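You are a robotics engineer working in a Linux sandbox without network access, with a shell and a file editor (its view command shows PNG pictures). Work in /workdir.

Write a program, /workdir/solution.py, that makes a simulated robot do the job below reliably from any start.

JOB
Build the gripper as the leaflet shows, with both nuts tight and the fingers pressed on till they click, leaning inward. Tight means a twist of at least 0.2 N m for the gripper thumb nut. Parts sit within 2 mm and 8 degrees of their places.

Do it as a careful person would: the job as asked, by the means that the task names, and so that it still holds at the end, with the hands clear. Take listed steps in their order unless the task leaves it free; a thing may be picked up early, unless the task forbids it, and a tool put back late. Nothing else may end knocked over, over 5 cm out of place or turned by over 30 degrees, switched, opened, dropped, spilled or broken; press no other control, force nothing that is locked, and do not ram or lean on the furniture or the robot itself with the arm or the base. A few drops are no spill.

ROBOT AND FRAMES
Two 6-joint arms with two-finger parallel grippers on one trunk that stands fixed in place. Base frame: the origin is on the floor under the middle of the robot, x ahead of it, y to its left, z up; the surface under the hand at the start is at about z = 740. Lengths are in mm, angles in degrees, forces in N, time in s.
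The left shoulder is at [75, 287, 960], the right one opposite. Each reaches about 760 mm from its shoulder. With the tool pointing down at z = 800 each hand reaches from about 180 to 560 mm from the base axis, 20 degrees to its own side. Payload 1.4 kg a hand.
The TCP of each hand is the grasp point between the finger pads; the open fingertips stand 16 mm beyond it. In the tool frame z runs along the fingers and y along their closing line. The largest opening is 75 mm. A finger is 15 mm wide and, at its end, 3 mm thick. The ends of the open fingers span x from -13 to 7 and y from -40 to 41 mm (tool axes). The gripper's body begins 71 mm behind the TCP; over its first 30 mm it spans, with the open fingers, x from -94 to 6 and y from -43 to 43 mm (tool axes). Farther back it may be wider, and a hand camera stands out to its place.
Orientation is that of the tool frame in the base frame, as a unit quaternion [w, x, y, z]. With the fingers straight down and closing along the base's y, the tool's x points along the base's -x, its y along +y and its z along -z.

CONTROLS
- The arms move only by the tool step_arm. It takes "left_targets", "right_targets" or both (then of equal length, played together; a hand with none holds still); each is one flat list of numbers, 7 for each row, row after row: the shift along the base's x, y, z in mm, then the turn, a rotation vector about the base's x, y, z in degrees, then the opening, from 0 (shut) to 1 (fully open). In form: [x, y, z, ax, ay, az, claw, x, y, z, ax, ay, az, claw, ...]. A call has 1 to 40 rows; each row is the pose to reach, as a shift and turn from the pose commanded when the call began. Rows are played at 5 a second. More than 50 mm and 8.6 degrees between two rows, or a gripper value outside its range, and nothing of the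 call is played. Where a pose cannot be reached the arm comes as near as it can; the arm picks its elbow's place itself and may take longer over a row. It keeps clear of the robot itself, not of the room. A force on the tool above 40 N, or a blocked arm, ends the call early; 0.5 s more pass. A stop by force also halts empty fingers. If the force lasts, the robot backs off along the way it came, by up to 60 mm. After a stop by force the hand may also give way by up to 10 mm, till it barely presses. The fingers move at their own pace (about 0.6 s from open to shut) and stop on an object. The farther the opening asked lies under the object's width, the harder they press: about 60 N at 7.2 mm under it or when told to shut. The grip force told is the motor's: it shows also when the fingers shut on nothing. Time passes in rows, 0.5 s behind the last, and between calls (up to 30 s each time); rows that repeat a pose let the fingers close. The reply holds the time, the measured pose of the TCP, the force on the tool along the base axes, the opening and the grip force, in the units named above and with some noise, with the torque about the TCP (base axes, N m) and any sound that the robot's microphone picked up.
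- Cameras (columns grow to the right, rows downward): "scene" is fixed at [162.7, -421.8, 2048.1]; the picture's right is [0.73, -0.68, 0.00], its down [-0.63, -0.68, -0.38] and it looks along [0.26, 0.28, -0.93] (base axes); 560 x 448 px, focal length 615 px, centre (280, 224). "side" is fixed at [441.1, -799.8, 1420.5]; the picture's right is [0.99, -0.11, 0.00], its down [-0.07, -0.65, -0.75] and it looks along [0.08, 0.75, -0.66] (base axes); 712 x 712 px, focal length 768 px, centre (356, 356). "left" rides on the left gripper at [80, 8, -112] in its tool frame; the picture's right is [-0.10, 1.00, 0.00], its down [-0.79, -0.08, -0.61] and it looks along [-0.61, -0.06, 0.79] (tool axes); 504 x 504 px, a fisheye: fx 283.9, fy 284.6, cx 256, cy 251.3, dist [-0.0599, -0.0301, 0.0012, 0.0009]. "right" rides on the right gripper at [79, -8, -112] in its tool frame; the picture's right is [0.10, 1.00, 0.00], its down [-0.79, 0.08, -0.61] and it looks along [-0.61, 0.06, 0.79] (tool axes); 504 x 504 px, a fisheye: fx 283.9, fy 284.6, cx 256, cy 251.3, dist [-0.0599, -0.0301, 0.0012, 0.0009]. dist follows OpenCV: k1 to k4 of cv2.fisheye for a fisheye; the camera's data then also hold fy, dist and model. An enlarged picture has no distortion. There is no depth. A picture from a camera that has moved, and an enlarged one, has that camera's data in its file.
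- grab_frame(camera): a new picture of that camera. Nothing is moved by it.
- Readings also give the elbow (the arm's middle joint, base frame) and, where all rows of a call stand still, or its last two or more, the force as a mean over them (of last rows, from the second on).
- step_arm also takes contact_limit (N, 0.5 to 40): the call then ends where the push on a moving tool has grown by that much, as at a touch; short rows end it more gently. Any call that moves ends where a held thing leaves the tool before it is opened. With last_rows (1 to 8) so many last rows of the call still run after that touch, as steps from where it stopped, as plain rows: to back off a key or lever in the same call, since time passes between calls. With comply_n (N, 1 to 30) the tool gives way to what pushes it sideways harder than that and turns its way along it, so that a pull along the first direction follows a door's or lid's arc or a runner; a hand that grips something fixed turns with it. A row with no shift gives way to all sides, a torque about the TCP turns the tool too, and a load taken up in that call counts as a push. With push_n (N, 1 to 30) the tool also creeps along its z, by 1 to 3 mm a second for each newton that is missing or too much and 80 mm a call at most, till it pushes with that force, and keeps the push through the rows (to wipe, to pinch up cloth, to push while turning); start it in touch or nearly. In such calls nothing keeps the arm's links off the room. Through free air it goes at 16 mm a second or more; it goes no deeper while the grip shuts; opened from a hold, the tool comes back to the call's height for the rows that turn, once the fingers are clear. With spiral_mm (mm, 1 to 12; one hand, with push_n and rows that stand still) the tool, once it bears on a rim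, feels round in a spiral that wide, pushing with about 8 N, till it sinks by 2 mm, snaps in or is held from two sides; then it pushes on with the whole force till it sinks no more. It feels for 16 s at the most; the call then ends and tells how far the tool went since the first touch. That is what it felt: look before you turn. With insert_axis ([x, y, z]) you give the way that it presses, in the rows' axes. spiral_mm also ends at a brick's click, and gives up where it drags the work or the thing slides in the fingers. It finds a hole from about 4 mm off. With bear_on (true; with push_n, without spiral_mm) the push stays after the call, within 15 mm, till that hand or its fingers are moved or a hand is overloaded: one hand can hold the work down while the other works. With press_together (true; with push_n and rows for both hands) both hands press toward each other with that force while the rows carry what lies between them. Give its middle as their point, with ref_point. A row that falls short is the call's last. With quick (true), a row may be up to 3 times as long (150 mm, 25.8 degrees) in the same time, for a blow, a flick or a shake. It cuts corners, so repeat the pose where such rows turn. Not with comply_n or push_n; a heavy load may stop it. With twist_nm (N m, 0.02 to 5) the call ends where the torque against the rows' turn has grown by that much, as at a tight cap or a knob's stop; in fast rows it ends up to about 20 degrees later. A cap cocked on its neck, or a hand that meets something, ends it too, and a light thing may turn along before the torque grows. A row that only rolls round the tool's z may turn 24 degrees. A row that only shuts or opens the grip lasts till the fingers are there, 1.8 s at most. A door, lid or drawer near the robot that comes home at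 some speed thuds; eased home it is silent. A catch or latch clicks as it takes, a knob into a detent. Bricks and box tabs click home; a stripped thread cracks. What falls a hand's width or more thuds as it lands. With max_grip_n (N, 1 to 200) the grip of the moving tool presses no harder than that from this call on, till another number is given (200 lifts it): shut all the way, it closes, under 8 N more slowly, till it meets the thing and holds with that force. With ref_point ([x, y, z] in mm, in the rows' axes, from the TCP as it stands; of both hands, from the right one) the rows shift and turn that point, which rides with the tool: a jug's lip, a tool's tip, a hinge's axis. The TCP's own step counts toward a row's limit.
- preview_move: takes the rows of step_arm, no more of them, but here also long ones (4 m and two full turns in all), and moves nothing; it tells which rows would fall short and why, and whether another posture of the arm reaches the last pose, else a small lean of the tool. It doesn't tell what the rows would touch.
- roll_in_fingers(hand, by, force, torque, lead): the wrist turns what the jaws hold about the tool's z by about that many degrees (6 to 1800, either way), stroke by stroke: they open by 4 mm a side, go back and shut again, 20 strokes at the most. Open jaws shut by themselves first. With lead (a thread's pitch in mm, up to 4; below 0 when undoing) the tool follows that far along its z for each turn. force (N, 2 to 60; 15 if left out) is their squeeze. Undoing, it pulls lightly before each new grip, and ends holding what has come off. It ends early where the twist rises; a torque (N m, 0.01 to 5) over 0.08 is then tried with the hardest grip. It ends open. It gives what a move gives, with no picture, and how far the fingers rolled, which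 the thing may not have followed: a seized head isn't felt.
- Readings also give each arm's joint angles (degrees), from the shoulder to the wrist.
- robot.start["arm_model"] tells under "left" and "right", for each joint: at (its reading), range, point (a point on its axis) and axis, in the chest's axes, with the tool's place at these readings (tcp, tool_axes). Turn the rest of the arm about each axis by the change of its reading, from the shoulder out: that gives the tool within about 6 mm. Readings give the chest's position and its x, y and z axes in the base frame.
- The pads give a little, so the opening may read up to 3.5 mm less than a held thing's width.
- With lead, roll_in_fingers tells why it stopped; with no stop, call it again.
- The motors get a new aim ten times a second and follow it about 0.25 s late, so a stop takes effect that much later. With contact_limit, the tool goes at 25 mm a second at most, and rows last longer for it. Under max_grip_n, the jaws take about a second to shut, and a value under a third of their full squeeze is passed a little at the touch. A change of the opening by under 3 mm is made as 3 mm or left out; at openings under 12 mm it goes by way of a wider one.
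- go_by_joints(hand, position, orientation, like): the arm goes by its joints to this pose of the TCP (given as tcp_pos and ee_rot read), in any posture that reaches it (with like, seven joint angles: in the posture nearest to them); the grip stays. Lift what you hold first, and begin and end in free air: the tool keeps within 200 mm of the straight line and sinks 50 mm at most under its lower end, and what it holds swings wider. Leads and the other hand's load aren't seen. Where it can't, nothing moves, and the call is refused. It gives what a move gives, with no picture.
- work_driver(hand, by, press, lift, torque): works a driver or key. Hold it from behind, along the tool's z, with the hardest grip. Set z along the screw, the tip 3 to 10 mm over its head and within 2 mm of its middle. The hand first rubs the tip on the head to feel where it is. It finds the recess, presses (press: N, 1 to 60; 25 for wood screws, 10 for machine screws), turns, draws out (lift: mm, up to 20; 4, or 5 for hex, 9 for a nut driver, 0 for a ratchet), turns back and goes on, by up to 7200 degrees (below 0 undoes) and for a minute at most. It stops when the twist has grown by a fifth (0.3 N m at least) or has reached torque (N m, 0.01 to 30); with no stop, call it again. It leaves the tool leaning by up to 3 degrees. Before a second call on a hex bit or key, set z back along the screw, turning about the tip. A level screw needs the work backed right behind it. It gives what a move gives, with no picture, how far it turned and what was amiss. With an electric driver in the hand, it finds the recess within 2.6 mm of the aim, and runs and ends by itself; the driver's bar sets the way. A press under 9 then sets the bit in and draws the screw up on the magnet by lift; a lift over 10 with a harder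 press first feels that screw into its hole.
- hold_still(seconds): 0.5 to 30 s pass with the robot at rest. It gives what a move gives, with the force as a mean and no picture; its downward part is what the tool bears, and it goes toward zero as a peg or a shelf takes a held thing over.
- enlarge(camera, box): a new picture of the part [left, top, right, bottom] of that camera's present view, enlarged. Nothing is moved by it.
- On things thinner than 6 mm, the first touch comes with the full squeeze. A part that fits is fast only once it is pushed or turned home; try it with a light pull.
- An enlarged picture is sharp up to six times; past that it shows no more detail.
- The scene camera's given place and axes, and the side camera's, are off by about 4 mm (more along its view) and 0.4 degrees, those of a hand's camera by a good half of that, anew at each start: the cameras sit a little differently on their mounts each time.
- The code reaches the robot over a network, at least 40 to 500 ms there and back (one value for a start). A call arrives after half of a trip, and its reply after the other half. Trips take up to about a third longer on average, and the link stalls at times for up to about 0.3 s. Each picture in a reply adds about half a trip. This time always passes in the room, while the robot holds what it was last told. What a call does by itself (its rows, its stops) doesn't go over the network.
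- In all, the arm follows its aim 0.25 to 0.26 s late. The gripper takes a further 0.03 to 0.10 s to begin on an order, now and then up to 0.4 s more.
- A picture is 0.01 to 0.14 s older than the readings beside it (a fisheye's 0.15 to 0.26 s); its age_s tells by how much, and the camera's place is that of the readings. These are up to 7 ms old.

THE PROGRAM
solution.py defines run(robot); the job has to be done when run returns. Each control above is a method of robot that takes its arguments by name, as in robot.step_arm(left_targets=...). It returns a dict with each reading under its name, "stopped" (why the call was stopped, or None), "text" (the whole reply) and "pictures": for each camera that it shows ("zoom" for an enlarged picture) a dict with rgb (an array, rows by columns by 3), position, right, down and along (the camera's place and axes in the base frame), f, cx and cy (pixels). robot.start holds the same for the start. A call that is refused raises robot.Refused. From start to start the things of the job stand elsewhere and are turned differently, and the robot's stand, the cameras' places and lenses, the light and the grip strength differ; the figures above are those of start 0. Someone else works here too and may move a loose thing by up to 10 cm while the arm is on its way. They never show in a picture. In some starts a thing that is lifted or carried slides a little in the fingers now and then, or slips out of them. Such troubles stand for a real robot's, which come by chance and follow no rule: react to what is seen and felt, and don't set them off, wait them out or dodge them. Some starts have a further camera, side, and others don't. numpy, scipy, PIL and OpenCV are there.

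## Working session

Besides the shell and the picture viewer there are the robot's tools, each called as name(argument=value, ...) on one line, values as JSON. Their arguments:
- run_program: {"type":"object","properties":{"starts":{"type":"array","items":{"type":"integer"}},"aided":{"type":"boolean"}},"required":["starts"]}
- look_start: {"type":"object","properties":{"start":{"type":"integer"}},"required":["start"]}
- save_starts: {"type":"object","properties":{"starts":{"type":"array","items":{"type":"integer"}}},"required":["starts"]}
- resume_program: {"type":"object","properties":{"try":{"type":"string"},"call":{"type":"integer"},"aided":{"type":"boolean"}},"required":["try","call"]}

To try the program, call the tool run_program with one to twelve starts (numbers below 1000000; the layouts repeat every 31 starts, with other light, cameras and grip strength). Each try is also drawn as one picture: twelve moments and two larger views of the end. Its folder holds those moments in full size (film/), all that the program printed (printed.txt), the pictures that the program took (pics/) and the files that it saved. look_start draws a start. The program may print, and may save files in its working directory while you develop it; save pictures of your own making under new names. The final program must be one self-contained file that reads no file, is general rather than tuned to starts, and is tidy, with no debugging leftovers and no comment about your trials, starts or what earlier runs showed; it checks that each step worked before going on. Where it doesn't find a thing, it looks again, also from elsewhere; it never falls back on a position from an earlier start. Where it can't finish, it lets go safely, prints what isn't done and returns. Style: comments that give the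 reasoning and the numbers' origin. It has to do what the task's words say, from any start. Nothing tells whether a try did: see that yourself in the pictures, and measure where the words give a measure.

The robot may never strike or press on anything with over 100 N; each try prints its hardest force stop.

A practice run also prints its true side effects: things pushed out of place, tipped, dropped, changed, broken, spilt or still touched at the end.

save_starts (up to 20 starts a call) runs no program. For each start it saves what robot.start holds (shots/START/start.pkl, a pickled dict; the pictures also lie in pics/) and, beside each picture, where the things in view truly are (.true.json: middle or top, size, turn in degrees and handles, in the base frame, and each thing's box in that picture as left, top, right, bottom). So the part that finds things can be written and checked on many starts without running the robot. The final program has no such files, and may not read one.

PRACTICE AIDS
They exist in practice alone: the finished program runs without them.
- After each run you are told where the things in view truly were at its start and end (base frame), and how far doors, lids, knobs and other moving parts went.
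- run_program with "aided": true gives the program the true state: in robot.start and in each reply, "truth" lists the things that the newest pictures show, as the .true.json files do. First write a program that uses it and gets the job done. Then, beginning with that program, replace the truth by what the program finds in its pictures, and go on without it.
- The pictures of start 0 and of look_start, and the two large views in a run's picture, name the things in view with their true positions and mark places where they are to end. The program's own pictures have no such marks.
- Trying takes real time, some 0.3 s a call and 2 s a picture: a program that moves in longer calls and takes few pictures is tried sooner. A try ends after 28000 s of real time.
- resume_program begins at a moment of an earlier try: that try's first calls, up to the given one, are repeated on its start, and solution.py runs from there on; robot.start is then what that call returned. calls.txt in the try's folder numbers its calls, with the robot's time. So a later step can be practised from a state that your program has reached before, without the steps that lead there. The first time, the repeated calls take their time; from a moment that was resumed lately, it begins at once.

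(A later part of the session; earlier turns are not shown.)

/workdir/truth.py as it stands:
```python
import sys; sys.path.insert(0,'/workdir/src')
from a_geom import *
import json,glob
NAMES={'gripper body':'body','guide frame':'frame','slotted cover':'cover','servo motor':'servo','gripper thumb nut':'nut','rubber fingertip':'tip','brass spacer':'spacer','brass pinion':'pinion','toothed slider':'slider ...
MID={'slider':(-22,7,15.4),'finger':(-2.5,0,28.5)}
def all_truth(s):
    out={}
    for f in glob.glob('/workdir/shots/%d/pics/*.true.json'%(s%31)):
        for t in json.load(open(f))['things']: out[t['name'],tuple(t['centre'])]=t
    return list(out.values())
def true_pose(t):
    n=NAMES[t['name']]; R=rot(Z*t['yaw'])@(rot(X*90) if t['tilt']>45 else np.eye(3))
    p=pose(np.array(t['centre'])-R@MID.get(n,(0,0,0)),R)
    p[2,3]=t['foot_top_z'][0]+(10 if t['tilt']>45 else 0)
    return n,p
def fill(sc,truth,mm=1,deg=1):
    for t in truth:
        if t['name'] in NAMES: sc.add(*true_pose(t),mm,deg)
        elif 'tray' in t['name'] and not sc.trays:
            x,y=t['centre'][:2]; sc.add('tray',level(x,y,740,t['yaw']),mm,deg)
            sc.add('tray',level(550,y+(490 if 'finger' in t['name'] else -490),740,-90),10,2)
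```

```bash
cd /workdir && ls -la . src && wc -l src/*.py dev.py solution.py && cat solution.py dev.py
```

```text
.:
total 320
drwxr-xr-x  8 agent agent  4096 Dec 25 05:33 .
drwxr-xr-x 22 root  root   4096 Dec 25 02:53 ..
drwxr-xr-x  2 agent agent  4096 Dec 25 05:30 __pycache__
-rw-r--r--  1 agent agent   713 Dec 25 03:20 an1.py
-rw-r--r--  1 agent agent  1296 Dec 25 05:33 an10.py
-rw-r--r--  1 agent agent  2194 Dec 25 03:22 an2.py
-rw-r--r--  1 agent agent  1816 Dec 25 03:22 an3.py
-rw-r--r--  1 agent agent   411 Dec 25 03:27 an4.py
-rw-r--r--  1 agent agent  2580 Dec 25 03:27 an5.py
-rw-r--r--  1 agent agent   842 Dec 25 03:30 an6.py
-rw-r--r--  1 agent agent   491 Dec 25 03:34 an7.py
-rw-r--r--  1 agent agent  1292 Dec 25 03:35 an8.py
-rw-r--r--  1 agent agent  3218 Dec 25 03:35 an9.py
-rw-r--r--  1 agent agent 66973 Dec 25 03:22 cal11.pkl
-rw-r--r--  1 agent agent 66978 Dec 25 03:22 cal38.pkl
-rw-r--r--  1 agent agent  6891 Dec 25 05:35 dev.py
-rw-r--r--  1 agent agent  1647 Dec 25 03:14 devarm.py
-rw-r--r--  1 agent agent  3442 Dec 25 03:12 dimfit.py
-rw-r--r--  1 agent agent  1752 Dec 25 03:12 dims1.py
-rw-r--r--  1 agent agent  1835 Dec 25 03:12 dims2.py
-rw-r--r--  1 agent agent  1508 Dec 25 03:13 dims3.py
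-rw-r--r--  1 agent agent   349 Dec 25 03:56 jl.py
-rw-r--r--  1 agent agent   708 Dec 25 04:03 jp.py
-rw-r--r--  1 agent agent   884 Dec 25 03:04 kin0.py
-rwxr-xr-x  1 agent agent   242 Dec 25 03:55 lg.sh
-rwxr-xr-x  1 agent agent   178 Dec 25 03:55 lv.sh
-rw-r--r--  1 agent agent   728 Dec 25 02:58 mont.py
-rw-r--r--  1 agent agent  2588 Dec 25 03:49 o1.txt
-rw-r--r--  1 agent agent  2579 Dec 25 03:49 o2.txt
-rwxr-xr-x  1 agent agent   410 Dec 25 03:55 ov.sh
drwxr-xr-x  2 agent agent  4096 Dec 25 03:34 pics
-rw-r--r--  1 agent agent   799 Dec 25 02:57 rect_leaf.py
drwxr-xr-x 35 agent agent  4096 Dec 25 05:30 runs
drwxr-xr-x 33 agent agent  4096 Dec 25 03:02 shots
-rw-r--r--  1 agent agent   252 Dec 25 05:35 solution.py
drwxr-xr-x  3 agent agent  4096 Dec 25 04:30 src
drwxr-xr-x  3 agent agent  4096 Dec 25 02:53 start0
-rw-r--r--  1 agent agent   757 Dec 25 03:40 t1.py
-rw-r--r--  1 agent agent  1156 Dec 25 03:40 t2.py
-rw-r--r--  1 agent agent   305 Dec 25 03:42 t3.py
-rw-r--r--  1 agent agent  2022 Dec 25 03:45 t4.py
-rw-r--r--  1 agent agent  1044 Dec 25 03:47 t5.py
-rw-r--r--  1 agent agent   843 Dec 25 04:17 t6.py
-rw-r--r--  1 agent agent   767 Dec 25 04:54 t7.py
-rw-r--r--  1 agent agent  1163 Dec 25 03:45 truth.py
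-rw-r--r--  1 agent agent   790 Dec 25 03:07 vz.py
-rw-r--r--  1 agent agent   829 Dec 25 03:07 vz2.py

src:
total 132
drwxr-xr-x 3 agent agent  4096 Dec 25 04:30 .
drwxr-xr-x 8 agent agent  4096 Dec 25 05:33 ..
drwxr-xr-x 2 agent agent  4096 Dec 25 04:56 __pycache__
-rw-r--r-- 1 agent agent  2622 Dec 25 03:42 a_geom.py
-rw-r--r-- 1 agent agent  9432 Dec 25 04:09 b_shape.py
-rw-r--r-- 1 agent agent 13130 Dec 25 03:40 c_view.py
-rw-r--r-- 1 agent agent  4256 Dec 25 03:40 d_parts.py
-rw-r--r-- 1 agent agent  4250 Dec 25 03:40 e_kin.py
-rw-r--r-- 1 agent agent  3879 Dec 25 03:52 f_belief.py
-rw-r--r-- 1 agent agent 13276 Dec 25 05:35 g_arm.py
-rw-r--r-- 1 agent agent  5589 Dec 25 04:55 h_grasp.py
-rw-r--r-- 1 agent agent  6906 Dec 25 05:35 i_scene.py
-rw-r--r-- 1 agent agent  9811 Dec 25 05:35 j_plan.py
-rw-r--r-- 1 agent agent 11085 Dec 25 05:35 k_skill.py
-rw-r--r-- 1 agent agent  8610 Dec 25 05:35 l_job.py
  102 src/a_geom.py
  188 src/b_shape.py
  231 src/c_view.py
   86 src/d_parts.py
   79 src/e_kin.py
   86 src/f_belief.py
  265 src/g_arm.py
   98 src/h_grasp.py
  132 src/i_scene.py
  191 src/j_plan.py
  253 src/k_skill.py
  187 src/l_job.py
  107 dev.py
    9 solution.py
 2014 total
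import sys; sys.path.insert(0,'/workdir')
from dev import *
@guarded
def run(robot):
    sc=aided_scene(robot)
    for arm in sc.arms: sc.calibrate_mount(arm)
    for arm in sc.arms: orient(sc,arm)
    assemble(sc)
    for arm in sc.arms: park(sc,arm)
"""Development harness: logging, overlays, checkpoints."""
import sys, os, time, pickle, traceback
os.environ.setdefault('OMP_NUM_THREADS','1'); os.environ.setdefault('OPENBLAS_NUM_THREADS','1')
sys.path.insert(0,'/workdir/src'); sys.path.insert(0,'/workdir')
import importlib, glob
MODS=[importlib.import_module(os.path.basename(f)[:-3]) for f in sorted(glob.glob('/workdir/src/[a-z]_*.py'))]
globals().update({k:v for k,v in vars(MODS[-1]).items() if not k.startswith('__')})
import truth as TR
cv2.setNumThreads(1)
np.set_printoptions(precision=2,suppress=True,linewidth=200)
STATE={'calls':0,'t0':time.time(),'pic':0,'time':0,'truth':None,'log':None}
def fmt(w):
    if isinstance(w,(float,np.floating)): return '%.2f'%w
    if isinstance(w,np.ndarray): return '['+' '.join('%.2f'%v for v in w.ravel())+']'
    return str(w)
def note(*words):
    if STATE['log'] is None: STATE['log']=open('log.txt','a')
    STATE['log'].write('%d t%.0f r%.0f '%(STATE['calls'],STATE['time'],time.time()-STATE['t0'])+' '.join(map(fmt,words))+'\n'); STATE['log'].flush()
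for m in MODS: m.note=note
class Proxy:
    def __init__(s,robot): s.__dict__['robot']=robot; s.__dict__['start']=robot.start; s.__dict__['Refused']=robot.Refused
    def __getattr__(s,name):
        f=getattr(s.robot,name)
        def call(**k):
            r=f(**k); STATE['calls']+=1; STATE['time']=r.get('time_s',STATE['time'])
            if r.get('truth'): STATE['truth']=r['truth']
            if name in('step_arm','hold_still'):
                for line in r['text'].split('\n'):
                    if not line.startswith(('left_','right_','chest','time_s','stopped','left joints allow','right joints allow')) and line.strip(): note('  TEXT',line[:260])
            if r.get('stopped'): note('  STOP',r['stopped'])
            return r
        return call
def overlay(picture,where,parts,screens,name,label=''):
    im=cv2.cvtColor(picture.rgb,cv2.COLOR_RGB2BGR).copy(); e=Edges(picture,where,parts,screens)
    if len(e):
        px,_=e.project(where); sure=e.match(where,1.3)[2]
        for p,s in zip(px,sure): cv2.circle(im,tuple(int(round(v*4)) for v in p),4,(0,255,0) if s>0.3 else (255,0,255),-1,cv2.LINE_AA,2)
    cv2.putText(im,label,(4,im.shape[0]-8),0,0.6,(0,255,255),2)
    os.makedirs('ov',exist_ok=True); cv2.imwrite('ov/%s.jpg'%name,im)
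_measure=Scene.measure
def measure(self,camera,pictures,thing,company=(),stray=None,*a,**k):
    before=inv(camera.pose)@thing.pose@pose(thing.shape.middle); t=time.process_time()
    fit=_measure(self,camera,pictures,thing,company,stray,*a,**k)
    after=inv(camera.pose)@thing.pose@pose(thing.shape.middle); STATE['pic']+=1; seems=self.relation(camera,thing)[0]
    R=camera.pose[:3,:3]; g=gap(before,after); g=np.r_[R@g[:3],R@g[3:]]
    rates=self.relation(camera,thing)[1]; Rt=thing.pose[:3,:3]; sd=np.sqrt(np.diag(Rt@rates[:3]@self.belief.cov@rates[:3].T@Rt.T))
    note('  m%d'%STATE['pic'],thing.name,'+%d'%len(company),'held' if isinstance(thing.parent,Arm) else '', 'q %.2f n %d'%(fit.quality,fit.count) if fit else 'NONE','d',g,'sd',sd,'sw %.1f%%'%(100*self.belief.mean[thing.swell][0]),'cpu %.1f'%(time.process_time()-t))
    to=inv(camera.pose); parts=[(t.shape,inv(after)@to@t.pose) for t in (thing,*company)]
    screens=[(t.shape,to@t.pose) for t in self.things if t is not thing and t not in company]
    if isinstance(camera.parent,Arm): screens+=[(s,to@p) for s,p in hand_shapes(camera.parent.pose,camera.parent.width)[:-1]]
    overlay(pictures[0],seems,parts,[(sh,seems@inv(after)@p) for sh,p in screens],'%04d'%STATE['pic'],'%d %s %s'%(STATE['pic'],thing.name,'%.2f'%fit.quality if fit else 'NONE'))
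    return fit
Scene.measure=measure
_play=Arm.play
def play(self,*a,**k):
    p0=self.pose; aim0=self.chain.forward(self.aim)
    try: return _play(self,*a,**k)
    finally:
        with open('joints.txt','a') as f: f.write('%d %d %.2f '%(STATE['calls'],self.side,STATE['time'])+' '.join('%.3f'%v for v in (*self.q,*self.aim,*self.reply[self.hand+'_wrist_force'],*self.reply[self.hand+'_wrist_torque']))+'\n')
        if STATE.get('verbose',True):
            p=self.pose; note('    ',self.hand[0],'at',p[:3,3],'moved',gap(p0,p),'aim+',gap(aim0,self.chain.forward(self.aim))[:3],'lead',gap(self.chain.forward(self.q),self.chain.forward(self.aim))[:3],'w %.1f'%self.width,'F',np.array(self.reply[self.hand+'_wrist_force']),'T',np.array(self.reply[self.hand+'_wrist_torque']))
Arm.play=play
class Pick(pickle.Pickler):
    def persistent_id(s,o):
        if isinstance(o,Proxy): return 'robot'
        if isinstance(o,Kind): return 'kind:'+o.name
        if isinstance(o,Shape):
            for n,sh in SHAPES.items():
                if sh is o: return 'shape:'+n
def checkpoint(obj,label=''):
    os.makedirs('ck',exist_ok=True)
    with open('ck/%05d.pkl'%STATE['calls'],'wb') as f: Pick(f).dump((obj,{k:STATE[k] for k in('calls','pic','time')}))
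    note('CHECKPOINT',STATE['calls'],label)
def restore(robot,run,call):
    class Un(pickle.Unpickler):
        def persistent_load(s,p):
            return robot if p=='robot' else KINDS[p[5:]] if p.startswith('kind:') else SHAPES[p[6:]]
    obj,st=Un(open('/workdir/runs/%s/ck/%05d.pkl'%(run,call),'rb')).load(); STATE.update(st); return obj
def layout_of(robot):
    """Which of the saved layouts this start is (by the arms' start poses)."""
    best=[]
    for t in robot.start['truth']:
        if t['name']=='gripper body': c=np.array(t['centre'])
    for s in range(31):
        b=[t for t in TR.all_truth(s) if t['name']=='gripper body'][0]; best.append(norm(np.array(b['centre'])-c)+abs(wrap(b['yaw']-[t for t in robot.start['truth'] if t['name']=='gripper body'][0]['yaw'])))
    return int(np.argmin(best))
def true_gap(thing):
    """Nearest true thing of that name against the belief."""
    best=None
    for t in STATE['truth'] or []:
        if TR.NAMES.get(t['name'])==thing.name:
            d=norm(np.array(t['centre'])-apply(thing.pose,thing.shape.middle))
            if best is None or d<best[0]: best=(d,t)
    if best: note('  TRUTH',thing.name,best[1]['centre'],'yaw',best[1]['yaw'],'tilt',best[1]['tilt'],'z',best[1]['foot_top_z'],'belief',apply(thing.pose,thing.shape.middle),'yaw',yaw_of(thing.pose),'tilt',angle_between(thing.pose[:3,2],Z))
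def mark(scene,label): checkpoint(scene,label)
for m in MODS: m.mark=mark
def aided_scene(robot):
    sc=Scene(robot); s=layout_of(robot); note('layout',s)
    TR.fill(sc,TR.all_truth(s),0.6,1.0); return sc
def named(sc,name,parent=False): return [t for t in sc.things if t.name==name and (parent is False or t.parent is parent)]
def guarded(f):
    def run(robot):
        try: f(Proxy(robot))
        except Exception as e:
            note('EXC',traceback.format_exc()); print(repr(e)[:200])
        note('END'); print('calls',STATE['calls'],'real %.0f'%(time.time()-STATE['t0']),'cpu %.0f'%time.process_time())
    return run
```

```bash
cd /workdir && cat src/a_geom.py src/b_shape.py src/c_view.py
```

```text
from itertools import product

import cv2
import numpy as np
from scipy.linalg import block_diag
from scipy.spatial import ConvexHull
from scipy.spatial.transform import Rotation

# ---------------------------------------------------------------------------------------------
# Rigid poses: 4 x 4 matrices in mm. Angles are in degrees wherever they are written down.
# ---------------------------------------------------------------------------------------------
X, Y, Z = np.eye(3)


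def rot(vector):
    """The turn about a vector by its length in degrees."""
    return cv2.Rodrigues(np.radians(np.asarray(vector, float)))[0]


def rotvec(matrix):
    return np.degrees(Rotation.from_matrix(matrix[:3, :3]).as_rotvec())


def pose(place=(0, 0, 0), turn=None):
    out = np.eye(4)
    out[:3, 3] = place
    if turn is not None:
        out[:3, :3] = turn
    return out


def level(x, y, z, yaw=0.0):
    return pose((x, y, z), rot(Z * yaw))


def inv(p):
    return pose(-p[:3, :3].T @ p[:3, 3], p[:3, :3].T)


def apply(p, points):
    return np.asarray(points, float) @ p[:3, :3].T + p[:3, 3]


def shifted(p, by):
    return pose(p[:3, 3] + by, p[:3, :3])


def turned(p, vector, about):
    """The pose after a turn about a point."""
    turn = rot(vector)
    return pose(about + turn @ (p[:3, 3] - about), turn @ p[:3, :3])


def norm(v):
    return float(np.linalg.norm(v))


def unit(v):
    return v / np.maximum(np.linalg.norm(v, axis=-1, keepdims=True), 1e-12)


def wrap(angle, period=360.0):
    return (angle + period / 2) % period - period / 2


def yaw_of(p):
    return float(np.degrees(np.arctan2(p[1, 0], p[0, 0])))


def angle_between(a, b):
    return float(np.degrees(np.arccos(np.clip(unit(a) @ unit(b), -1, 1))))


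def gap(a, b):
    """From pose a to pose b: the shift (mm) and the turn (degrees), in the outer frame's axes."""
    return np.r_[b[:3, 3] - a[:3, 3], rotvec(b[:3, :3] @ a[:3, :3].T)]


def moved(p, by):
    """The reverse of gap."""
    return pose(p[:3, 3] + by[:3], rot(by[3:]) @ p[:3, :3])


def displaced(by, about=np.zeros(3)):
    """The motion that turns by by[3:] about a point and then shifts by by[:3]."""
    turn = rot(by[3:])
    return pose(by[:3] + about - turn @ about, turn)


def carried(p):
    """Maps a small displacement of the frame p, in its own axes, to the outer frame's."""
    out = np.zeros((6, 6))
    out[:3, :3] = out[3:, 3:] = p[:3, :3]
    out[:3, 3:] = np.radians(np.cross(p[:3, 3], p[:3, :3].T)).T
    return out


def doubts(*sigmas):
    """The covariance of independent errors."""
    return np.diag(np.square(np.array(sigmas, float)))


from a_geom import *
# ---------------------------------------------------------------------------------------------
# Shapes: convex prisms, less convex holes. A shape knows its edges, to be fitted to pictures,
# and its volume, to tell what it hides and what it would touch.
# ---------------------------------------------------------------------------------------------
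class Solid:
    """The convex hull of some corners."""

    def __init__(self, corners):
        self.corners = np.array(corners, float)
        planes = np.unique(np.round(ConvexHull(self.corners).equations, 5), axis=0)
        self.normals, self.offsets = planes[:, :3], -planes[:, 3]

    def depth(self, points):
        """How far points lie inside; negative outside."""
        return np.min(self.offsets - points @ self.normals.T, -1)

    def crossing(self, start, ways, grow):
        """Where the rays start + t * ways enter and leave the solid, grown by so many mm."""
        rate = ways @ self.normals.T
        rate = np.where(np.abs(rate) < 1e-9, 1e-9, rate)
        t = (self.offsets + grow - self.normals @ start) / rate
        return np.where(rate < 0, t, -np.inf).max(1), np.where(rate > 0, t, np.inf).min(1)

    def edges(self, pitch):
        """Rows of [point, tangent, normal, other normal, radius, side]. side is +-1 for the two
        outlines of a cylinder, whose point lies on the axis, and 0 for a true edge."""
        on_face = np.abs(self.corners @ self.normals.T - self.offsets) < 0.01
        rows = []
        for i, j in zip(*np.triu_indices(len(self.corners), 1)):
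            faces = self.normals[on_face[i] & on_face[j]]
            if len(faces) == 2:
                rows += edge_rows(self.corners[i], self.corners[j], *faces, pitch)
        return np.array(rows)


def edge_rows(a, b, n1, n2, pitch, radius=0.0, side=0):
    count = max(1, int(round(norm(b - a) / pitch + 0.01)))
    return [np.r_[a + s * (b - a), unit(b - a), n1, n2, radius, side]
            for s in (np.arange(count) + 0.5) / count]


class Prism(Solid):
    """A convex outline (counter-clockwise) drawn out from z0 to z1.

    corner and fillet are the radii of its upright and of its level edges; frame places it."""

    def __init__(self, outline, z0, z1, corner=0.0, fillet=0.0, frame=np.eye(4), is_round=False):
        super().__init__(apply(frame, [[*p, z] for z in (z0, z1) for p in outline]))
        self.outline, self.z0, self.z1 = np.array(outline, float), z0, z1
        self.corner, self.fillet, self.frame, self.is_round = corner, fillet, frame, is_round

    def edges(self, pitch):
        ring = np.c_[self.outline, np.zeros(len(self.outline))]
        sides = np.cross(unit(np.roll(ring, -1, 0) - ring), Z)
        low, high = Z * (self.z0 + self.fillet), Z * (self.z1 - self.fillet)
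        rows = []
        for i, (a, b, n) in enumerate(zip(ring, np.roll(ring, -1, 0), sides)):
            trim = unit(b - a) * self.corner
            for z, up in ((self.z0, -Z), (self.z1, Z)):
                rows += edge_rows(a + trim + Z * z, b - trim + Z * z, n, up, pitch, self.fillet)
            if not self.is_round:
                rows += edge_rows(a + low, a + high, sides[i - 1], n, pitch, self.corner)
        if self.is_round:
            middle = ring.mean(0)
            radius = sides[0] @ (ring[0] - middle)
            for side in (-1, 1):
                rows += edge_rows(middle + low, middle + high, X, X, pitch, radius, side)
        rows = np.array(rows)
        rows[:, :3] = apply(self.frame, rows[:, :3])
        rows[:, 3:12] = (rows[:, 3:12].reshape(-1, 3) @ self.frame[:3, :3].T).reshape(-1, 9)
        return rows


def box(x0, x1, y0, y1, z0, z1, corner=0.0, fillet=0.0, frame=np.eye(4)):
    return Prism([[x0, y0], [x1, y0], [x1, y1], [x0, y1]], z0, z1, corner, fillet, frame)


def cylinder(x, y, diameter, z0, z1, fillet=0.0):
    count = int(np.clip(2 * diameter, 16, 40))
    angles = np.arange(count) * 2 * np.pi / count
    radius = diameter / 2 / np.cos(np.pi / count)
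    outline = np.c_[x + radius * np.cos(angles), y + radius * np.sin(angles)]
    return Prism(outline, z0, z1, 0.0, fillet, is_round=True)


class Shape:
    """seams are prisms whose level edges show as lines on a flat face."""

    def __init__(self, solids, holes=(), seams=(), pitch=2.0):
        self.solids, self.holes = list(solids), list(holes)
        self.corners = np.vstack([s.corners for s in self.solids])
        self.middle = (self.corners.min(0) + self.corners.max(0)) / 2
        self.half = np.ptp(self.corners, axis=0) / 2
        self.radius = np.linalg.norm(self.corners - self.middle, axis=1).max()
        rows = np.vstack([p.edges(pitch) for p in self.solids + self.holes])
        of_hole = np.arange(len(rows)) >= sum(len(p.edges(pitch)) for p in self.solids)
        # Round a true edge, matter fills clearly more or clearly less than half of a small circle.
        angles = np.radians(np.arange(2.5, 360, 5))
        across = np.cross(rows[:, 3:6], rows[:, 6:9])
        probes = rows[:, None, :3] + 0.2 * (np.cos(angles)[:, None] * rows[:, None, 6:9]
                                            + np.sin(angles)[:, None] * across[:, None])
        filled = self.contains(probes).mean(1)
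        is_outline = rows[:, 13] != 0
        keep = np.where(is_outline, ~of_hole, (np.abs(filled - 0.5) > 0.04) & (filled % 1 > 0))
        sharp = ~is_outline & (of_hole | (filled > 0.5))
        rows[sharp, 12] = 0
        rows = np.c_[rows, sharp][keep]
        for seam in seams:
            lines = seam.edges(pitch)
            lines = lines[np.abs(lines[:, 9:12] @ seam.frame[:3, 2]) > 0.9]
            rows = np.vstack([rows, np.c_[lines, np.ones(len(lines))]])
        self.points, self.tangents, self.n1, self.n2 = np.split(rows[:, :12], 4, 1)
        self.radii, self.side, self.sharp = rows[:, 12], rows[:, 13], rows[:, 14] > 0
        self.skin = self.points[self.side == 0]
        # A hole's walls are those of its faces that have matter behind them.
        self.walls = []
        for hole in self.holes:
            middle = hole.corners.mean(0)
            behind = middle + hole.normals * (hole.offsets - hole.normals @ middle + 0.2)[:, None]
            is_wall = self.contains(behind)
            self.walls.append((hole.normals[is_wall], hole.offsets[is_wall]))

    def contains(self, points):
        inside = np.any([s.depth(points) > 0 for s in self.solids], 0)
        for hole in self.holes:
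            inside &= hole.depth(points) < 0
        return inside

    def distance(self, points):
        """How far points lie outside, at least; negative inside."""
        outside = np.min([-s.depth(points) for s in self.solids], 0)
        for normals, offsets in self.walls:
            outside = np.maximum(outside, np.min(offsets - points @ normals.T, -1))
        return outside

    def hides(self, eye, points, grow=-0.3):
        """Which of the points can't be seen from the eye; both are in the shape's frame."""
        ways = points - eye
        hidden = np.zeros(len(points), bool)
        to_middle = self.middle - eye
        near = np.linalg.norm(np.cross(unit(ways), to_middle), axis=1) < self.radius + grow + 1
        if not near.any():
            return hidden
        ways = ways[near]
        voids = [hole.crossing(eye, ways, max(grow, 0) + 0.3) for hole in self.holes]
        for solid in self.solids:
            enter, leave = solid.crossing(eye, ways, grow)
            enter, leave = np.maximum(enter, 0), np.minimum(leave, 1)
            blocked = enter < leave
            for void_enter, void_leave in voids:
                blocked &= (enter < void_enter) | (leave > void_leave)
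            hidden[near] |= blocked
        return hidden

    def edge_points(self, eye):
        """Where each edge shows to an eye, where it would if not rounded, and if it faces the eye."""
        view = unit(eye - self.points)
        facing1, facing2 = np.sum(view * self.n1, 1), np.sum(view * self.n2, 1)
        grazing = unit(np.cross(self.tangents, view))
        outward = unit(self.n1 + self.n2)
        is_round = self.side != 0
        sign = np.where(is_round, self.side, np.sign(np.sum(grazing * outward, 1)))
        is_outline = is_round | ((facing1 > 0) != (facing2 > 0))
        # A rounded edge is a cylinder: its outline lies where the view grazes it.
        to_axis = outward / np.sum(outward * self.n1, 1, keepdims=True) * ~is_round[:, None]
        way = np.where(is_outline[:, None], grazing * sign[:, None], outward)
        points = self.points + self.radii[:, None] * (way - to_axis)
        faces = is_round | self.sharp | (np.maximum(facing1, facing2) > 0.02)
        return points, np.where(is_round[:, None], points, self.points), faces


def clearance(these, those, enough=10.0):
    """The least gap between two lists of (shape, pose), or enough if it is wider."""
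    least = enough
    for a, at_a in these:
        for b, at_b in those:
            b_in_a = inv(at_a) @ at_b
            if norm(apply(b_in_a, b.middle) - a.middle) > a.radius + b.radius + least:
                continue
            for one, other, place in ((a, b, b_in_a), (b, a, inv(b_in_a))):
                points = apply(place, other.skin)
                points = points[np.all(np.abs(points - one.middle) < one.half + least, 1)]
                if len(points):
                    least = min(least, one.distance(points).min())
    return least


from b_shape import *
# ---------------------------------------------------------------------------------------------
# Pictures, and the fit of shapes to the edges in them
# ---------------------------------------------------------------------------------------------
class Picture:
    """A picture with its lens. Points are given to it in the camera's frame (right, down, along)."""

    def __init__(self, data):
        self.rgb = np.asarray(data["rgb"])
        self.size = np.array(self.rgb.shape[1::-1])
        axes = np.c_[data["right"], data["down"], data["along"]]
        self.told = pose(data["position"], Rotation.from_matrix(axes).as_matrix())
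        self.focal = np.array([data["f"], data.get("fy", data["f"])], float)
        # The given centre counts from the picture's corner, pixel numbers from a pixel's middle.
        self.centre = np.array([data["cx"], data["cy"]], float) - 0.5
        self.dist = data.get("dist")
        self.is_fisheye = data.get("model") == "fisheye"
        self._tones, self._maps = None, {}

    def project(self, points):
        flat = points[..., :2] / np.maximum(points[..., 2:], 1e-3)
        if self.is_fisheye:
            radius = np.maximum(np.linalg.norm(flat, axis=-1, keepdims=True), 1e-9)
            angle = np.arctan(radius)
            flat = flat / radius * angle * np.polyval([*self.dist[::-1], 1], angle ** 2)
        return flat * self.focal + self.centre

    def shows(self, pixels, margin=3):
        inside = np.all((pixels >= margin) & (pixels <= self.size - 1 - margin), -1)
        if self.is_fisheye:      # its picture is round
            inside &= np.linalg.norm((pixels - self.centre) / self.focal, axis=-1) < 0.9
        return inside

    def rays(self, pixels):
        """For a picture without distortion."""
        flat = (np.asarray(pixels, float) - self.centre) / self.focal
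        return np.concatenate([flat, np.ones_like(flat[..., :1])], -1)

    @property
    def tones(self):
        """Brightness and two colour differences. The offset of 25 keeps the grain of dark parts
        down where a slope is taken as a share of the brightness."""
        if self._tones is None:
            r, g, b = cv2.split(self.rgb.astype(np.float32))
            tones = cv2.merge([(r + g + b) / 3 + 25, 0.8 * (r - g), 0.8 * (b - g)])
            self._tones = cv2.GaussianBlur(tones, (0, 0), 0.7)
        return self._tones

    def edge_maps(self, shrink):
        """For eight directions, how sure an edge across it is (0 to 1), in the shrunk picture."""
        if shrink not in self._maps:
            small = cv2.resize(self.tones, None, fx=1 / shrink, fy=1 / shrink,
                               interpolation=cv2.INTER_AREA)
            gx, gy = (cv2.Sobel(small, cv2.CV_32F, *d, scale=1 / 8) for d in ((1, 0), (0, 1)))
            xx, xy, yy = ((a * b).sum(2) / small[..., 0] ** 2
                          for a, b in ((gx, gx), (gx, gy), (gy, gy)))
            maps = []
            for angle in np.arange(8) * np.pi / 8:
                c, s = np.float32(np.cos(angle)), np.float32(np.sin(angle))
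                across = np.sqrt(np.maximum(c * c * xx + 2 * c * s * xy + s * s * yy, 0))
                along = np.sqrt(np.maximum(s * s * xx - 2 * c * s * xy + c * c * yy, 0))
                step = np.maximum(across - 1.5 * along, 0)
                sure = step ** 2 / (step ** 2 + 0.02 ** 2)
                # Less what is usual round there: a patch full of edges matches nothing in special.
                maps.append(cv2.GaussianBlur(sure, (0, 0), 0.7) - 0.7 * cv2.blur(sure, (11, 11)))
            self._maps[shrink] = np.array(maps)
        return self._maps[shrink]

    def find_edges(self, pixels, normals, reach):
        """The peaks of the colour's slope along each normal, within reach pixels:
        their offsets and strengths (0 to 1), both of shape (points, candidates)."""
        steps = np.arange(-reach - 2, reach + 3, dtype=np.float32)
        tangents = normals[:, ::-1] * [1, -1]
        profile = 0
        for aside in (-1.5, 0, 1.5):
            at = (pixels + aside * tangents)[:, None] + steps[:, None] * normals[:, None]
            profile = profile + cv2.remap(self.tones, at.astype(np.float32), None, cv2.INTER_LINEAR,
                                          borderMode=cv2.BORDER_REPLICATE) / 3
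        slope = np.linalg.norm(profile[:, 2:] - profile[:, :-2], axis=2) / 2
        before, here, after = slope[:, :-2], slope[:, 1:-1], slope[:, 2:]
        is_peak = (here > before) & (here >= after)
        offsets = steps[2:-2] + 0.5 * (before - after) / np.minimum(before - 2 * here + after, -1e-6)
        here = here / profile[:, 2:-2, 0]
        strengths = here ** 2 / (here ** 2 + 0.015 ** 2) * (0.6 + 0.4 * here / (here + 0.08))
        return np.where(is_peak, offsets, 0), strengths * is_peak


class Edges:
    """The edges of some shapes that a picture should show.

    parts is a list of (shape, pose) in one frame, which lies at where in the camera's frame.
    screens, in the camera's frame, only hide; they are grown by margin, being less sure."""

    def __init__(self, picture, where, parts, screens=(), margin=1.0, most=500):
        eye = inv(where)[:3, 3]
        found = []
        for number, (shape, place) in enumerate(parts):
            points, keen, faces = shape.edge_points(apply(inv(place), eye))
            found.append(np.c_[apply(place, points), shape.tangents @ place[:3, :3].T,
                               apply(place, keen), np.full(len(points), number),
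                               np.arange(len(points))][faces])
        found = np.vstack(found)
        ahead = apply(where, found[:, :3])
        found = found[picture.shows(picture.project(ahead)) & (ahead[:, 2] > 20)
                      & (unit(ahead)[:, 2] > 0.35)]
        found = found[np.linspace(0, len(found) - 1, min(len(found), 2 * most)).astype(int)]
        self.in_frame = len(found)
        for group, frame, grow in ((parts, np.eye(4), -0.3), (screens, where, margin)):
            for shape, place in group:
                back = inv(place) @ frame
                found = found[~shape.hides(apply(back, eye), apply(back, found[:, 6:9]), grow)]
        # An edge seen nearly end on gives no direction.
        found = found[np.abs(np.sum(unit(found[:, :3] - eye) * found[:, 3:6], 1)) < 0.97]
        self.picture, self.points, self.tangents = picture, found[:, :3], found[:, 3:6]
        self.part, self.index = found[:, 9], found[:, 10]

    def __len__(self):
        return len(self.points)

    def project(self, where):
        """Their pixels and their normals in the picture."""
        pixels = self.picture.project(apply(where, self.points))
        along = self.picture.project(apply(where, self.points + 0.1 * self.tangents)) - pixels
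        return pixels, unit(along[:, ::-1] * [1, -1])

    def rates(self, where, normals, about):
        """Pixels along the normals for each mm and degree that the shapes move in their frame."""
        pixels = self.picture.project(apply(where, self.points))
        per_mm = np.stack([np.sum((self.picture.project(apply(where, self.points + 0.01 * axis))
                                   - pixels) * normals, 1) / 0.01 for axis in (X, Y, Z)], 1)
        return np.c_[per_mm, np.radians(np.cross(self.points - about, per_mm))]

    def match(self, where, spread):
        """For each edge, the offset in pixels to the picture's edge that is likely the same,
        when they are some spread pixels apart, and how much to trust it (0 to 1)."""
        pixels, normals = self.project(where)
        offsets, strengths = self.picture.find_edges(pixels, normals, int(np.ceil(2.5 * spread)))
        odds = strengths * np.exp(-0.5 * (offsets / spread) ** 2)
        total = odds.sum(1)
        offset = (odds * offsets).sum(1) / np.maximum(total, 1e-9)
        return offset, total / (total + 0.15), odds.max(1), normals

    def shift_scores(self, where, shrink, reach):
        """How well the edges match at each shift of up to reach pixels of the shrunk picture."""
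        pixels, normals = self.project(where)
        maps = np.pad(self.picture.edge_maps(shrink), ((0, 0), (reach, reach), (reach, reach)))
        cells = np.round((pixels + 0.5) / shrink - 0.5).astype(int)
        cells = np.clip(cells, 0, np.array(maps.shape[:0:-1]) - 2 * reach - 1)
        channels = np.round(np.arctan2(normals[:, 1], normals[:, 0]) / (np.pi / 8)).astype(int) % 8
        windows = np.lib.stride_tricks.sliding_window_view(maps, (2 * reach + 1,) * 2, (1, 2))
        return windows[channels, cells[:, 1], cells[:, 0]].mean(0)


class Fit:
    """A pose found in pictures. quality (0 to 1) is the share of its edges that were found."""

    def __init__(self, where, offset, information, quality, count):
        self.where, self.offset, self.information = where, offset, information
        self.quality, self.count = quality, count


def refine(pictures, where, parts, screens, doubt, about, offset=np.zeros(6), spreads=(4, 3, 2, 1.3)):
    """Pulls the parts onto the pictures' edges. The pictures are of one camera at one place.

    doubt is the 6 x 6 covariance of the parts' displacement from where, about that point."""
    prior = np.linalg.inv(doubt)
    information, quality = np.zeros((6, 6)), np.zeros(1)
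    for number, spread in enumerate(spreads):
        if number in (0, len(spreads) - 1):
            now = where @ displaced(offset, about)
            seen = [e for e in (Edges(p, now, parts, screens) for p in pictures) if len(e) >= 6]
        for _ in range(2 if seen else 0):
            now = where @ displaced(offset, about)
            information, pull, quality = np.zeros((6, 6)), np.zeros(6), []
            for edges in seen:
                miss, trust, sure, normals = edges.match(now, spread)
                rates = edges.rates(now, normals, about)
                # Neighbours on an edge share their errors, so many points count as some 60.
                trust = trust * min(1.0, 60 / len(edges)) / (0.4 * spread) ** 2
                information += rates.T @ (rates * trust[:, None])
                pull += rates.T @ (miss * trust)
                quality.append(sure)
            offset = offset + 1.2 * np.linalg.solve(information + prior, pull - prior @ offset)
            quality = np.concatenate(quality)
    return Fit(where @ displaced(offset, about), offset, information, float(quality.mean()),
               len(quality))


def locate(pictures, where, parts, screens, doubt, about, tries=3):
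    """Like refine, but first searches all that the doubt allows, in the first picture."""
    picture = pictures[0]
    edges = Edges(picture, where, parts, screens, most=150)
    if len(edges) < 6:
        return Fit(where, np.zeros(6), np.zeros((6, 6)), 0.0, 0)
    # What each of six independent one-sigma displacements does in the picture: a shift of the
    # whole, which is searched at once, and a rest, whose largest two ways are tried step by step.
    root = np.linalg.cholesky(doubt)
    flow = np.stack([edges.rates(where, np.tile(axis, (len(edges), 1)), about) @ root
                     for axis in np.eye(2)], 1)
    shift = flow.mean(0)
    unshift = shift.T @ np.linalg.inv(shift @ shift.T + 0.25 * np.eye(2))
    rest = (flow @ (np.eye(6) - unshift @ shift)).reshape(-1, 6) / np.sqrt(len(edges))
    _, sizes, ways = np.linalg.svd(rest, full_matrices=False)
    pixels, _ = edges.project(where)
    span = 3 * np.linalg.norm(shift, axis=1).max()
    shrink = int(np.clip(round(max(span / 30, np.ptp(pixels, axis=0).max() / 110)), 1, 5))
    reach = int(np.clip(span / shrink + 2, 3, 45))
    cells = np.stack(np.meshgrid(*[np.arange(-reach, reach + 1)] * 2), -1) * shrink
    counts = [int(min(limit, 2.6 * size / (1.3 * shrink))) for size, limit in zip(sizes, (6, 2))]
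    peaks = []
    for a in np.arange(-counts[0], counts[0] + 1) * 2.6 / (counts[0] + 0.5):
        for b in np.arange(-counts[1], counts[1] + 1) * 2.6 / (counts[1] + 0.5):
            base = (np.eye(6) - unshift @ shift) @ (a * ways[0] + b * ways[1])
            sigmas = base + cells @ unshift.T
            scores = edges.shift_scores(where @ displaced(root @ base, about), shrink, reach)
            scores = (scores - 0.004 * np.sum(sigmas ** 2, -1)).astype(np.float32)
            is_peak = scores >= cv2.dilate(scores, np.ones((5, 5)))
            for k in np.argsort(-scores[is_peak])[:2]:
                peaks.append((scores[is_peak][k], sigmas[is_peak][k]))
    peaks.sort(key=lambda peak: -peak[0])
    starts = []
    for score, sigmas in peaks:
        apart = [np.sqrt(np.mean((flow @ (sigmas - other)) ** 2)) for other in starts]
        if len(starts) < tries and score > 0.7 * peaks[0][0] and min(apart, default=99) > 2.5 * shrink:
            starts.append(sigmas)
    spreads = (2 * shrink + 2, 1.5 * shrink + 1.5, shrink + 1, 2, 1.3)
    fits = [refine(pictures, where, parts, screens, doubt, about, root @ sigmas, spreads)
            for sigmas in starts or [np.zeros(6)]]
    return max(fits, key=lambda fit: fit.quality - 0.003 * fit.offset @ np.linalg.solve(doubt, fit.offset))
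```

```bash
cd /workdir && cat src/d_parts.py src/e_kin.py
```

```text
from c_view import *
# ---------------------------------------------------------------------------------------------
# The kit. Sizes in mm, measured by fitting these shapes to enlarged pictures of the parts.
# Each frame has z up as the part is built in, with its origin in the part's underside.
# ---------------------------------------------------------------------------------------------
STUD_X = 66.0
TOOTH_PITCH = np.pi * 1.5      # module 1.5: the pinion has 16 teeth and is 27 mm across


def plate(height, holes):
    """The guide frame and the cover share the body's outline and its two stud holes."""
    for_studs = [cylinder(x, 0, 8.8, 0, height) for x in (-STUD_X, STUD_X)]
    return Shape([box(-76, 76, -29, 29, 0, height, 4, 0.3)], holes + for_studs, pitch=3)


def slider():
    """Its origin lies under the post; the rack runs toward -x."""
    teeth = [Prism([[x - 1.7, 13.87], [x - 0.5, 10.5], [x + 0.5, 10.5], [x + 1.7, 13.87]], 0, 10)
             for x in -9.55 - TOOTH_PITCH * np.arange(9)]
    return Shape([box(-7, 7, -8, 13.87, 0, 10), box(-51, 7, 13.87, 22, 0, 10),
                  box(-6.6, 6.6, -7, 7, 10, 17.8, 0.8, 0.8),
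                  box(-5.4, 5.4, -6, 6, 17.8, 30.8, 1, 1)] + teeth, pitch=1.5)


def pinion():
    tooth = [[9.6, -1.55], [13.4, -0.52], [13.4, 0.52], [9.6, 1.55]]
    teeth = [Prism(tooth, 0, 10, frame=level(0, 0, 0, 22.5 * k)) for k in range(16)]
    return Shape([cylinder(0, 0, 20.25, 0, 10)] + teeth, [cylinder(0, 0, 6.3, 0, 10)], pitch=2.5)


def finger():
    """Its origin lies under the socket; it leans toward -x."""
    on_edge = pose(turn=np.c_[X, Z, -Y])
    bend = [[-9, 20], [9, 20], [-2, 36], [-14, 36], [-14, 30]]
    return Shape([box(-9, 9, -10, 10, 0, 20, 0.4, 0.3), Prism(bend, -10, 10, 0, 0.3, on_edge),
                  box(-11, -5, -7, 7, 36, 57, 1, 1)],
                 seams=[box(-9, 9, -10, 10, 14.1, 14.11)], pitch=1.5)


SHAPES = {
    "body": Shape([box(-76, 76, -29, 29, 8, 40, 4, 0.3), cylinder(0, 0, 83.8, 0.3, 7.3, 0.8)]
                  + [cylinder(x, 0, 7.85, 40, 88.3, 1.6) for x in (-STUD_X, STUD_X)],
                  [box(-30.4, 10.4, -10.4, 10.4, 16, 40)], pitch=3),
    "servo": Shape([box(-20, 20, -10, 10, 0, 35.7, 1, 1), cylinder(10, 0, 5.8, 35.7, 52, 1.5)],
                   seams=[box(-20.1, 20.1, -10.1, 10.1, 12.3, 24.2, 1)]),
    "spacer": Shape([cylinder(0, 0, 16, 0, 12, 0.5)], [cylinder(0, 0, 8.8, 0, 12)]),
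    "frame": plate(16.5, [box(-41, 41, -22.4, 22.4, 6, 16.5), cylinder(0, 0, 9, 0, 6)]),
    "pinion": pinion(),
    "slider": slider(),
    "cover": plate(5.8, [box(x, x + 29.6, -7.5, 7.5, 0, 5.8) for x in (-41.6, 12)]),
    "nut": Shape([cylinder(0, 0, 25.3, 4, 14), cylinder(0, 0, 14, 0, 4)],
                 [cylinder(0, 0, 9.6, 9, 14)]),
    "finger": finger(),
    "tip": Shape([box(-6.5, 6.5, -10.4, 10.4, 0, 26.2, 1.5, 1.2)], pitch=1.5),
    "tray": Shape([box(-120, 120, -125, 125, 0, 12, 10, 1)],
                  [box(-117, 117, -122, 122, 4, 12, 8)], pitch=6),
}

# The robot's hand in its tool frame, measured the same way.
MOST_OPENING = 75.0
JAW_END = 16.0       # the jaws end this far beyond the TCP
PAD_X = -1.0         # the middle of their ends


def jaw(side, sections, pitch):
    """Sections are (z, back x, front x, thickness); the pad lies in y = 0."""
    rings = [[[x, side * y, z] for x in (back, front) for y in (0, thick)]
             for z, back, front, thick in sections]
    return Shape([Solid(a + b) for a, b in zip(rings, rings[1:])], pitch=pitch)


JAW_SECTIONS = [(JAW_END, -5.8, 5.4, 2.65), (-10.6, -26.3, 6.3, 7.4), (-50, -51.7, 6.3, 23.6)]
JAWS = {side: jaw(side, JAW_SECTIONS, 2) for side in (-1, 1)}
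JAW_ROOTS = {side: jaw(side, [(-44, -48, 7, 21), (-58, -94, 7, 25), (-71, -94, 7, 25)], 12)
             for side in (-1, 1)}
PALM = Shape([box(-94, 8, -50, 50, -105, -62), box(-94, -10, -34, 34, -200, -105)], pitch=12)
CAMERA_ARM = Shape([box(70, 104, -24, 24, -137, -102), box(-10, 70, -12, 12, -138, -112)], pitch=12)


def hand_shapes(tool, opening):
    """The hand as a list of (shape, pose)."""
    jaws = [(shapes[side], tool @ pose(Y * side * opening / 2))
            for shapes in (JAWS, JAW_ROOTS) for side in (-1, 1)]
    return jaws + [(PALM, tool), (CAMERA_ARM, tool)]


from d_parts import *
# ---------------------------------------------------------------------------------------------
# The arm's kinematics as its motors read it, from robot.start["arm_model"]
# ---------------------------------------------------------------------------------------------
JOINTS = [0, 1, 3, 4, 5, 6]      # the third of the seven listed joints is fixed


class Chain:
    """Base yaw, three parallel pitch joints, a wrist swing and a roll."""

    def __init__(self, start, hand):
        model = start["arm_model"][hand]
        chest = np.array(start["chest position"], float).round()
        self.at = np.array(model["at"], float)[JOINTS]
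        self.limits = np.array(model["range"], float)[JOINTS]
        self.points = np.array(model["point"], float)[JOINTS] + chest
        self.axes = unit(np.array(model["axis"], float)[JOINTS])
        turn = Rotation.from_matrix(np.array(model["tool_axes"]).T).as_matrix()
        self.tool = pose(model["tcp"] + chest, turn)
        self.shoulder = np.r_[self.points[0, :2], self.points[1, 2]]
        self.wrist = self.points[5] + self.axes[5] * (self.axes[5] @ (self.points[4] - self.points[5]))

    def links(self, q, flaws=np.zeros((7, 6))):
        """The poses of the six links (on their joints, with the base's axes at the start) and of
        the tool. flaws displaces each of them."""
        motion, out = np.eye(4), []
        for j in range(6):
            turn = rot(flaws[j, 3:]) @ rot(self.axes[j] * (q[j] - self.at[j]))
            out.append(motion @ pose(self.points[j] + flaws[j, :3]))
            motion = out[-1] @ pose(-turn @ self.points[j], turn)
        return out + [motion @ self.tool @ displaced(flaws[6])]

    def forward(self, q):
        return self.links(q)[-1]

    def jacobian(self, links, at):
        """How the frame at moves, in its own axes, for each degree of a joint."""
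        back = inv(at)
        return np.stack([carried(back @ link)[:, 3:] @ axis
                         for link, axis in zip(links, self.axes)], 1)

    def inverse(self, tools):
        """For one tool pose or many: the joint angles, with the elbow up, and how far the elbow
        is bent (0 where the pose is out of reach)."""
        up, pitch, swing, roll = self.axes[[0, 1, 4, 5]]
        motion = tools @ inv(self.tool)
        wrist = motion[..., :3, :3] @ self.wrist + motion[..., :3, 3] - self.shoulder
        ahead = np.cross(pitch, Z)
        heading = np.arctan2(wrist[..., 1], wrist[..., 0])
        ahead_now = np.stack([np.cos(heading), np.sin(heading), 0 * heading], -1)
        roll_now = motion[..., :3, :3] @ roll
        aside = np.sum(roll_now * np.cross(Z, ahead_now), -1)
        swung = (np.arcsin(np.clip(aside, -1, 1)) - np.arcsin(roll @ pitch)) \
            * np.sign(np.cross(swing, roll) @ pitch)

        # In the arm's plane, points are complex numbers and a pitch is a factor of length 1.
        def in_plane(v, ahead=ahead):
            return np.sum(v * ahead, -1) - 1j * v[..., 2]

        upper, elbow, lower = (in_plane(p - self.shoulder) for p in self.points[1:4])
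        pitched = in_plane(roll_now, ahead_now) / in_plane(roll)
        pitched = pitched / np.maximum(np.abs(pitched), 1e-9)
        span = in_plane(wrist, ahead_now) - pitched * in_plane(self.wrist - self.points[3]) - upper
        a, b = elbow - upper, lower - elbow
        bend = np.arccos(np.clip((np.abs(span) ** 2 - abs(a) ** 2 - abs(b) ** 2)
                                 / (2 * abs(a * b)), -1, 1))
        at_elbow = bend - np.angle(b / a)
        at_shoulder = np.angle(span / (a + b * np.exp(1j * at_elbow)))
        swing_now = pitched * in_plane(swing)
        swing_now = swing_now.real[..., None] * ahead_now - swing_now.imag[..., None] * Z
        rolled = motion[..., :3, :3] @ swing
        changes = [(heading - np.arctan2(ahead[1], ahead[0])) * up[2], at_shoulder, at_elbow,
                   np.angle(pitched) - at_shoulder - at_elbow, swung,
                   np.arctan2(np.sum(np.cross(swing_now, rolled) * roll_now, -1),
                              np.sum(swing_now * rolled, -1))]
        middle = self.limits.mean(1)
        return wrap(self.at + np.degrees(np.stack(changes, -1)) - middle) + middle, np.degrees(bend)
```

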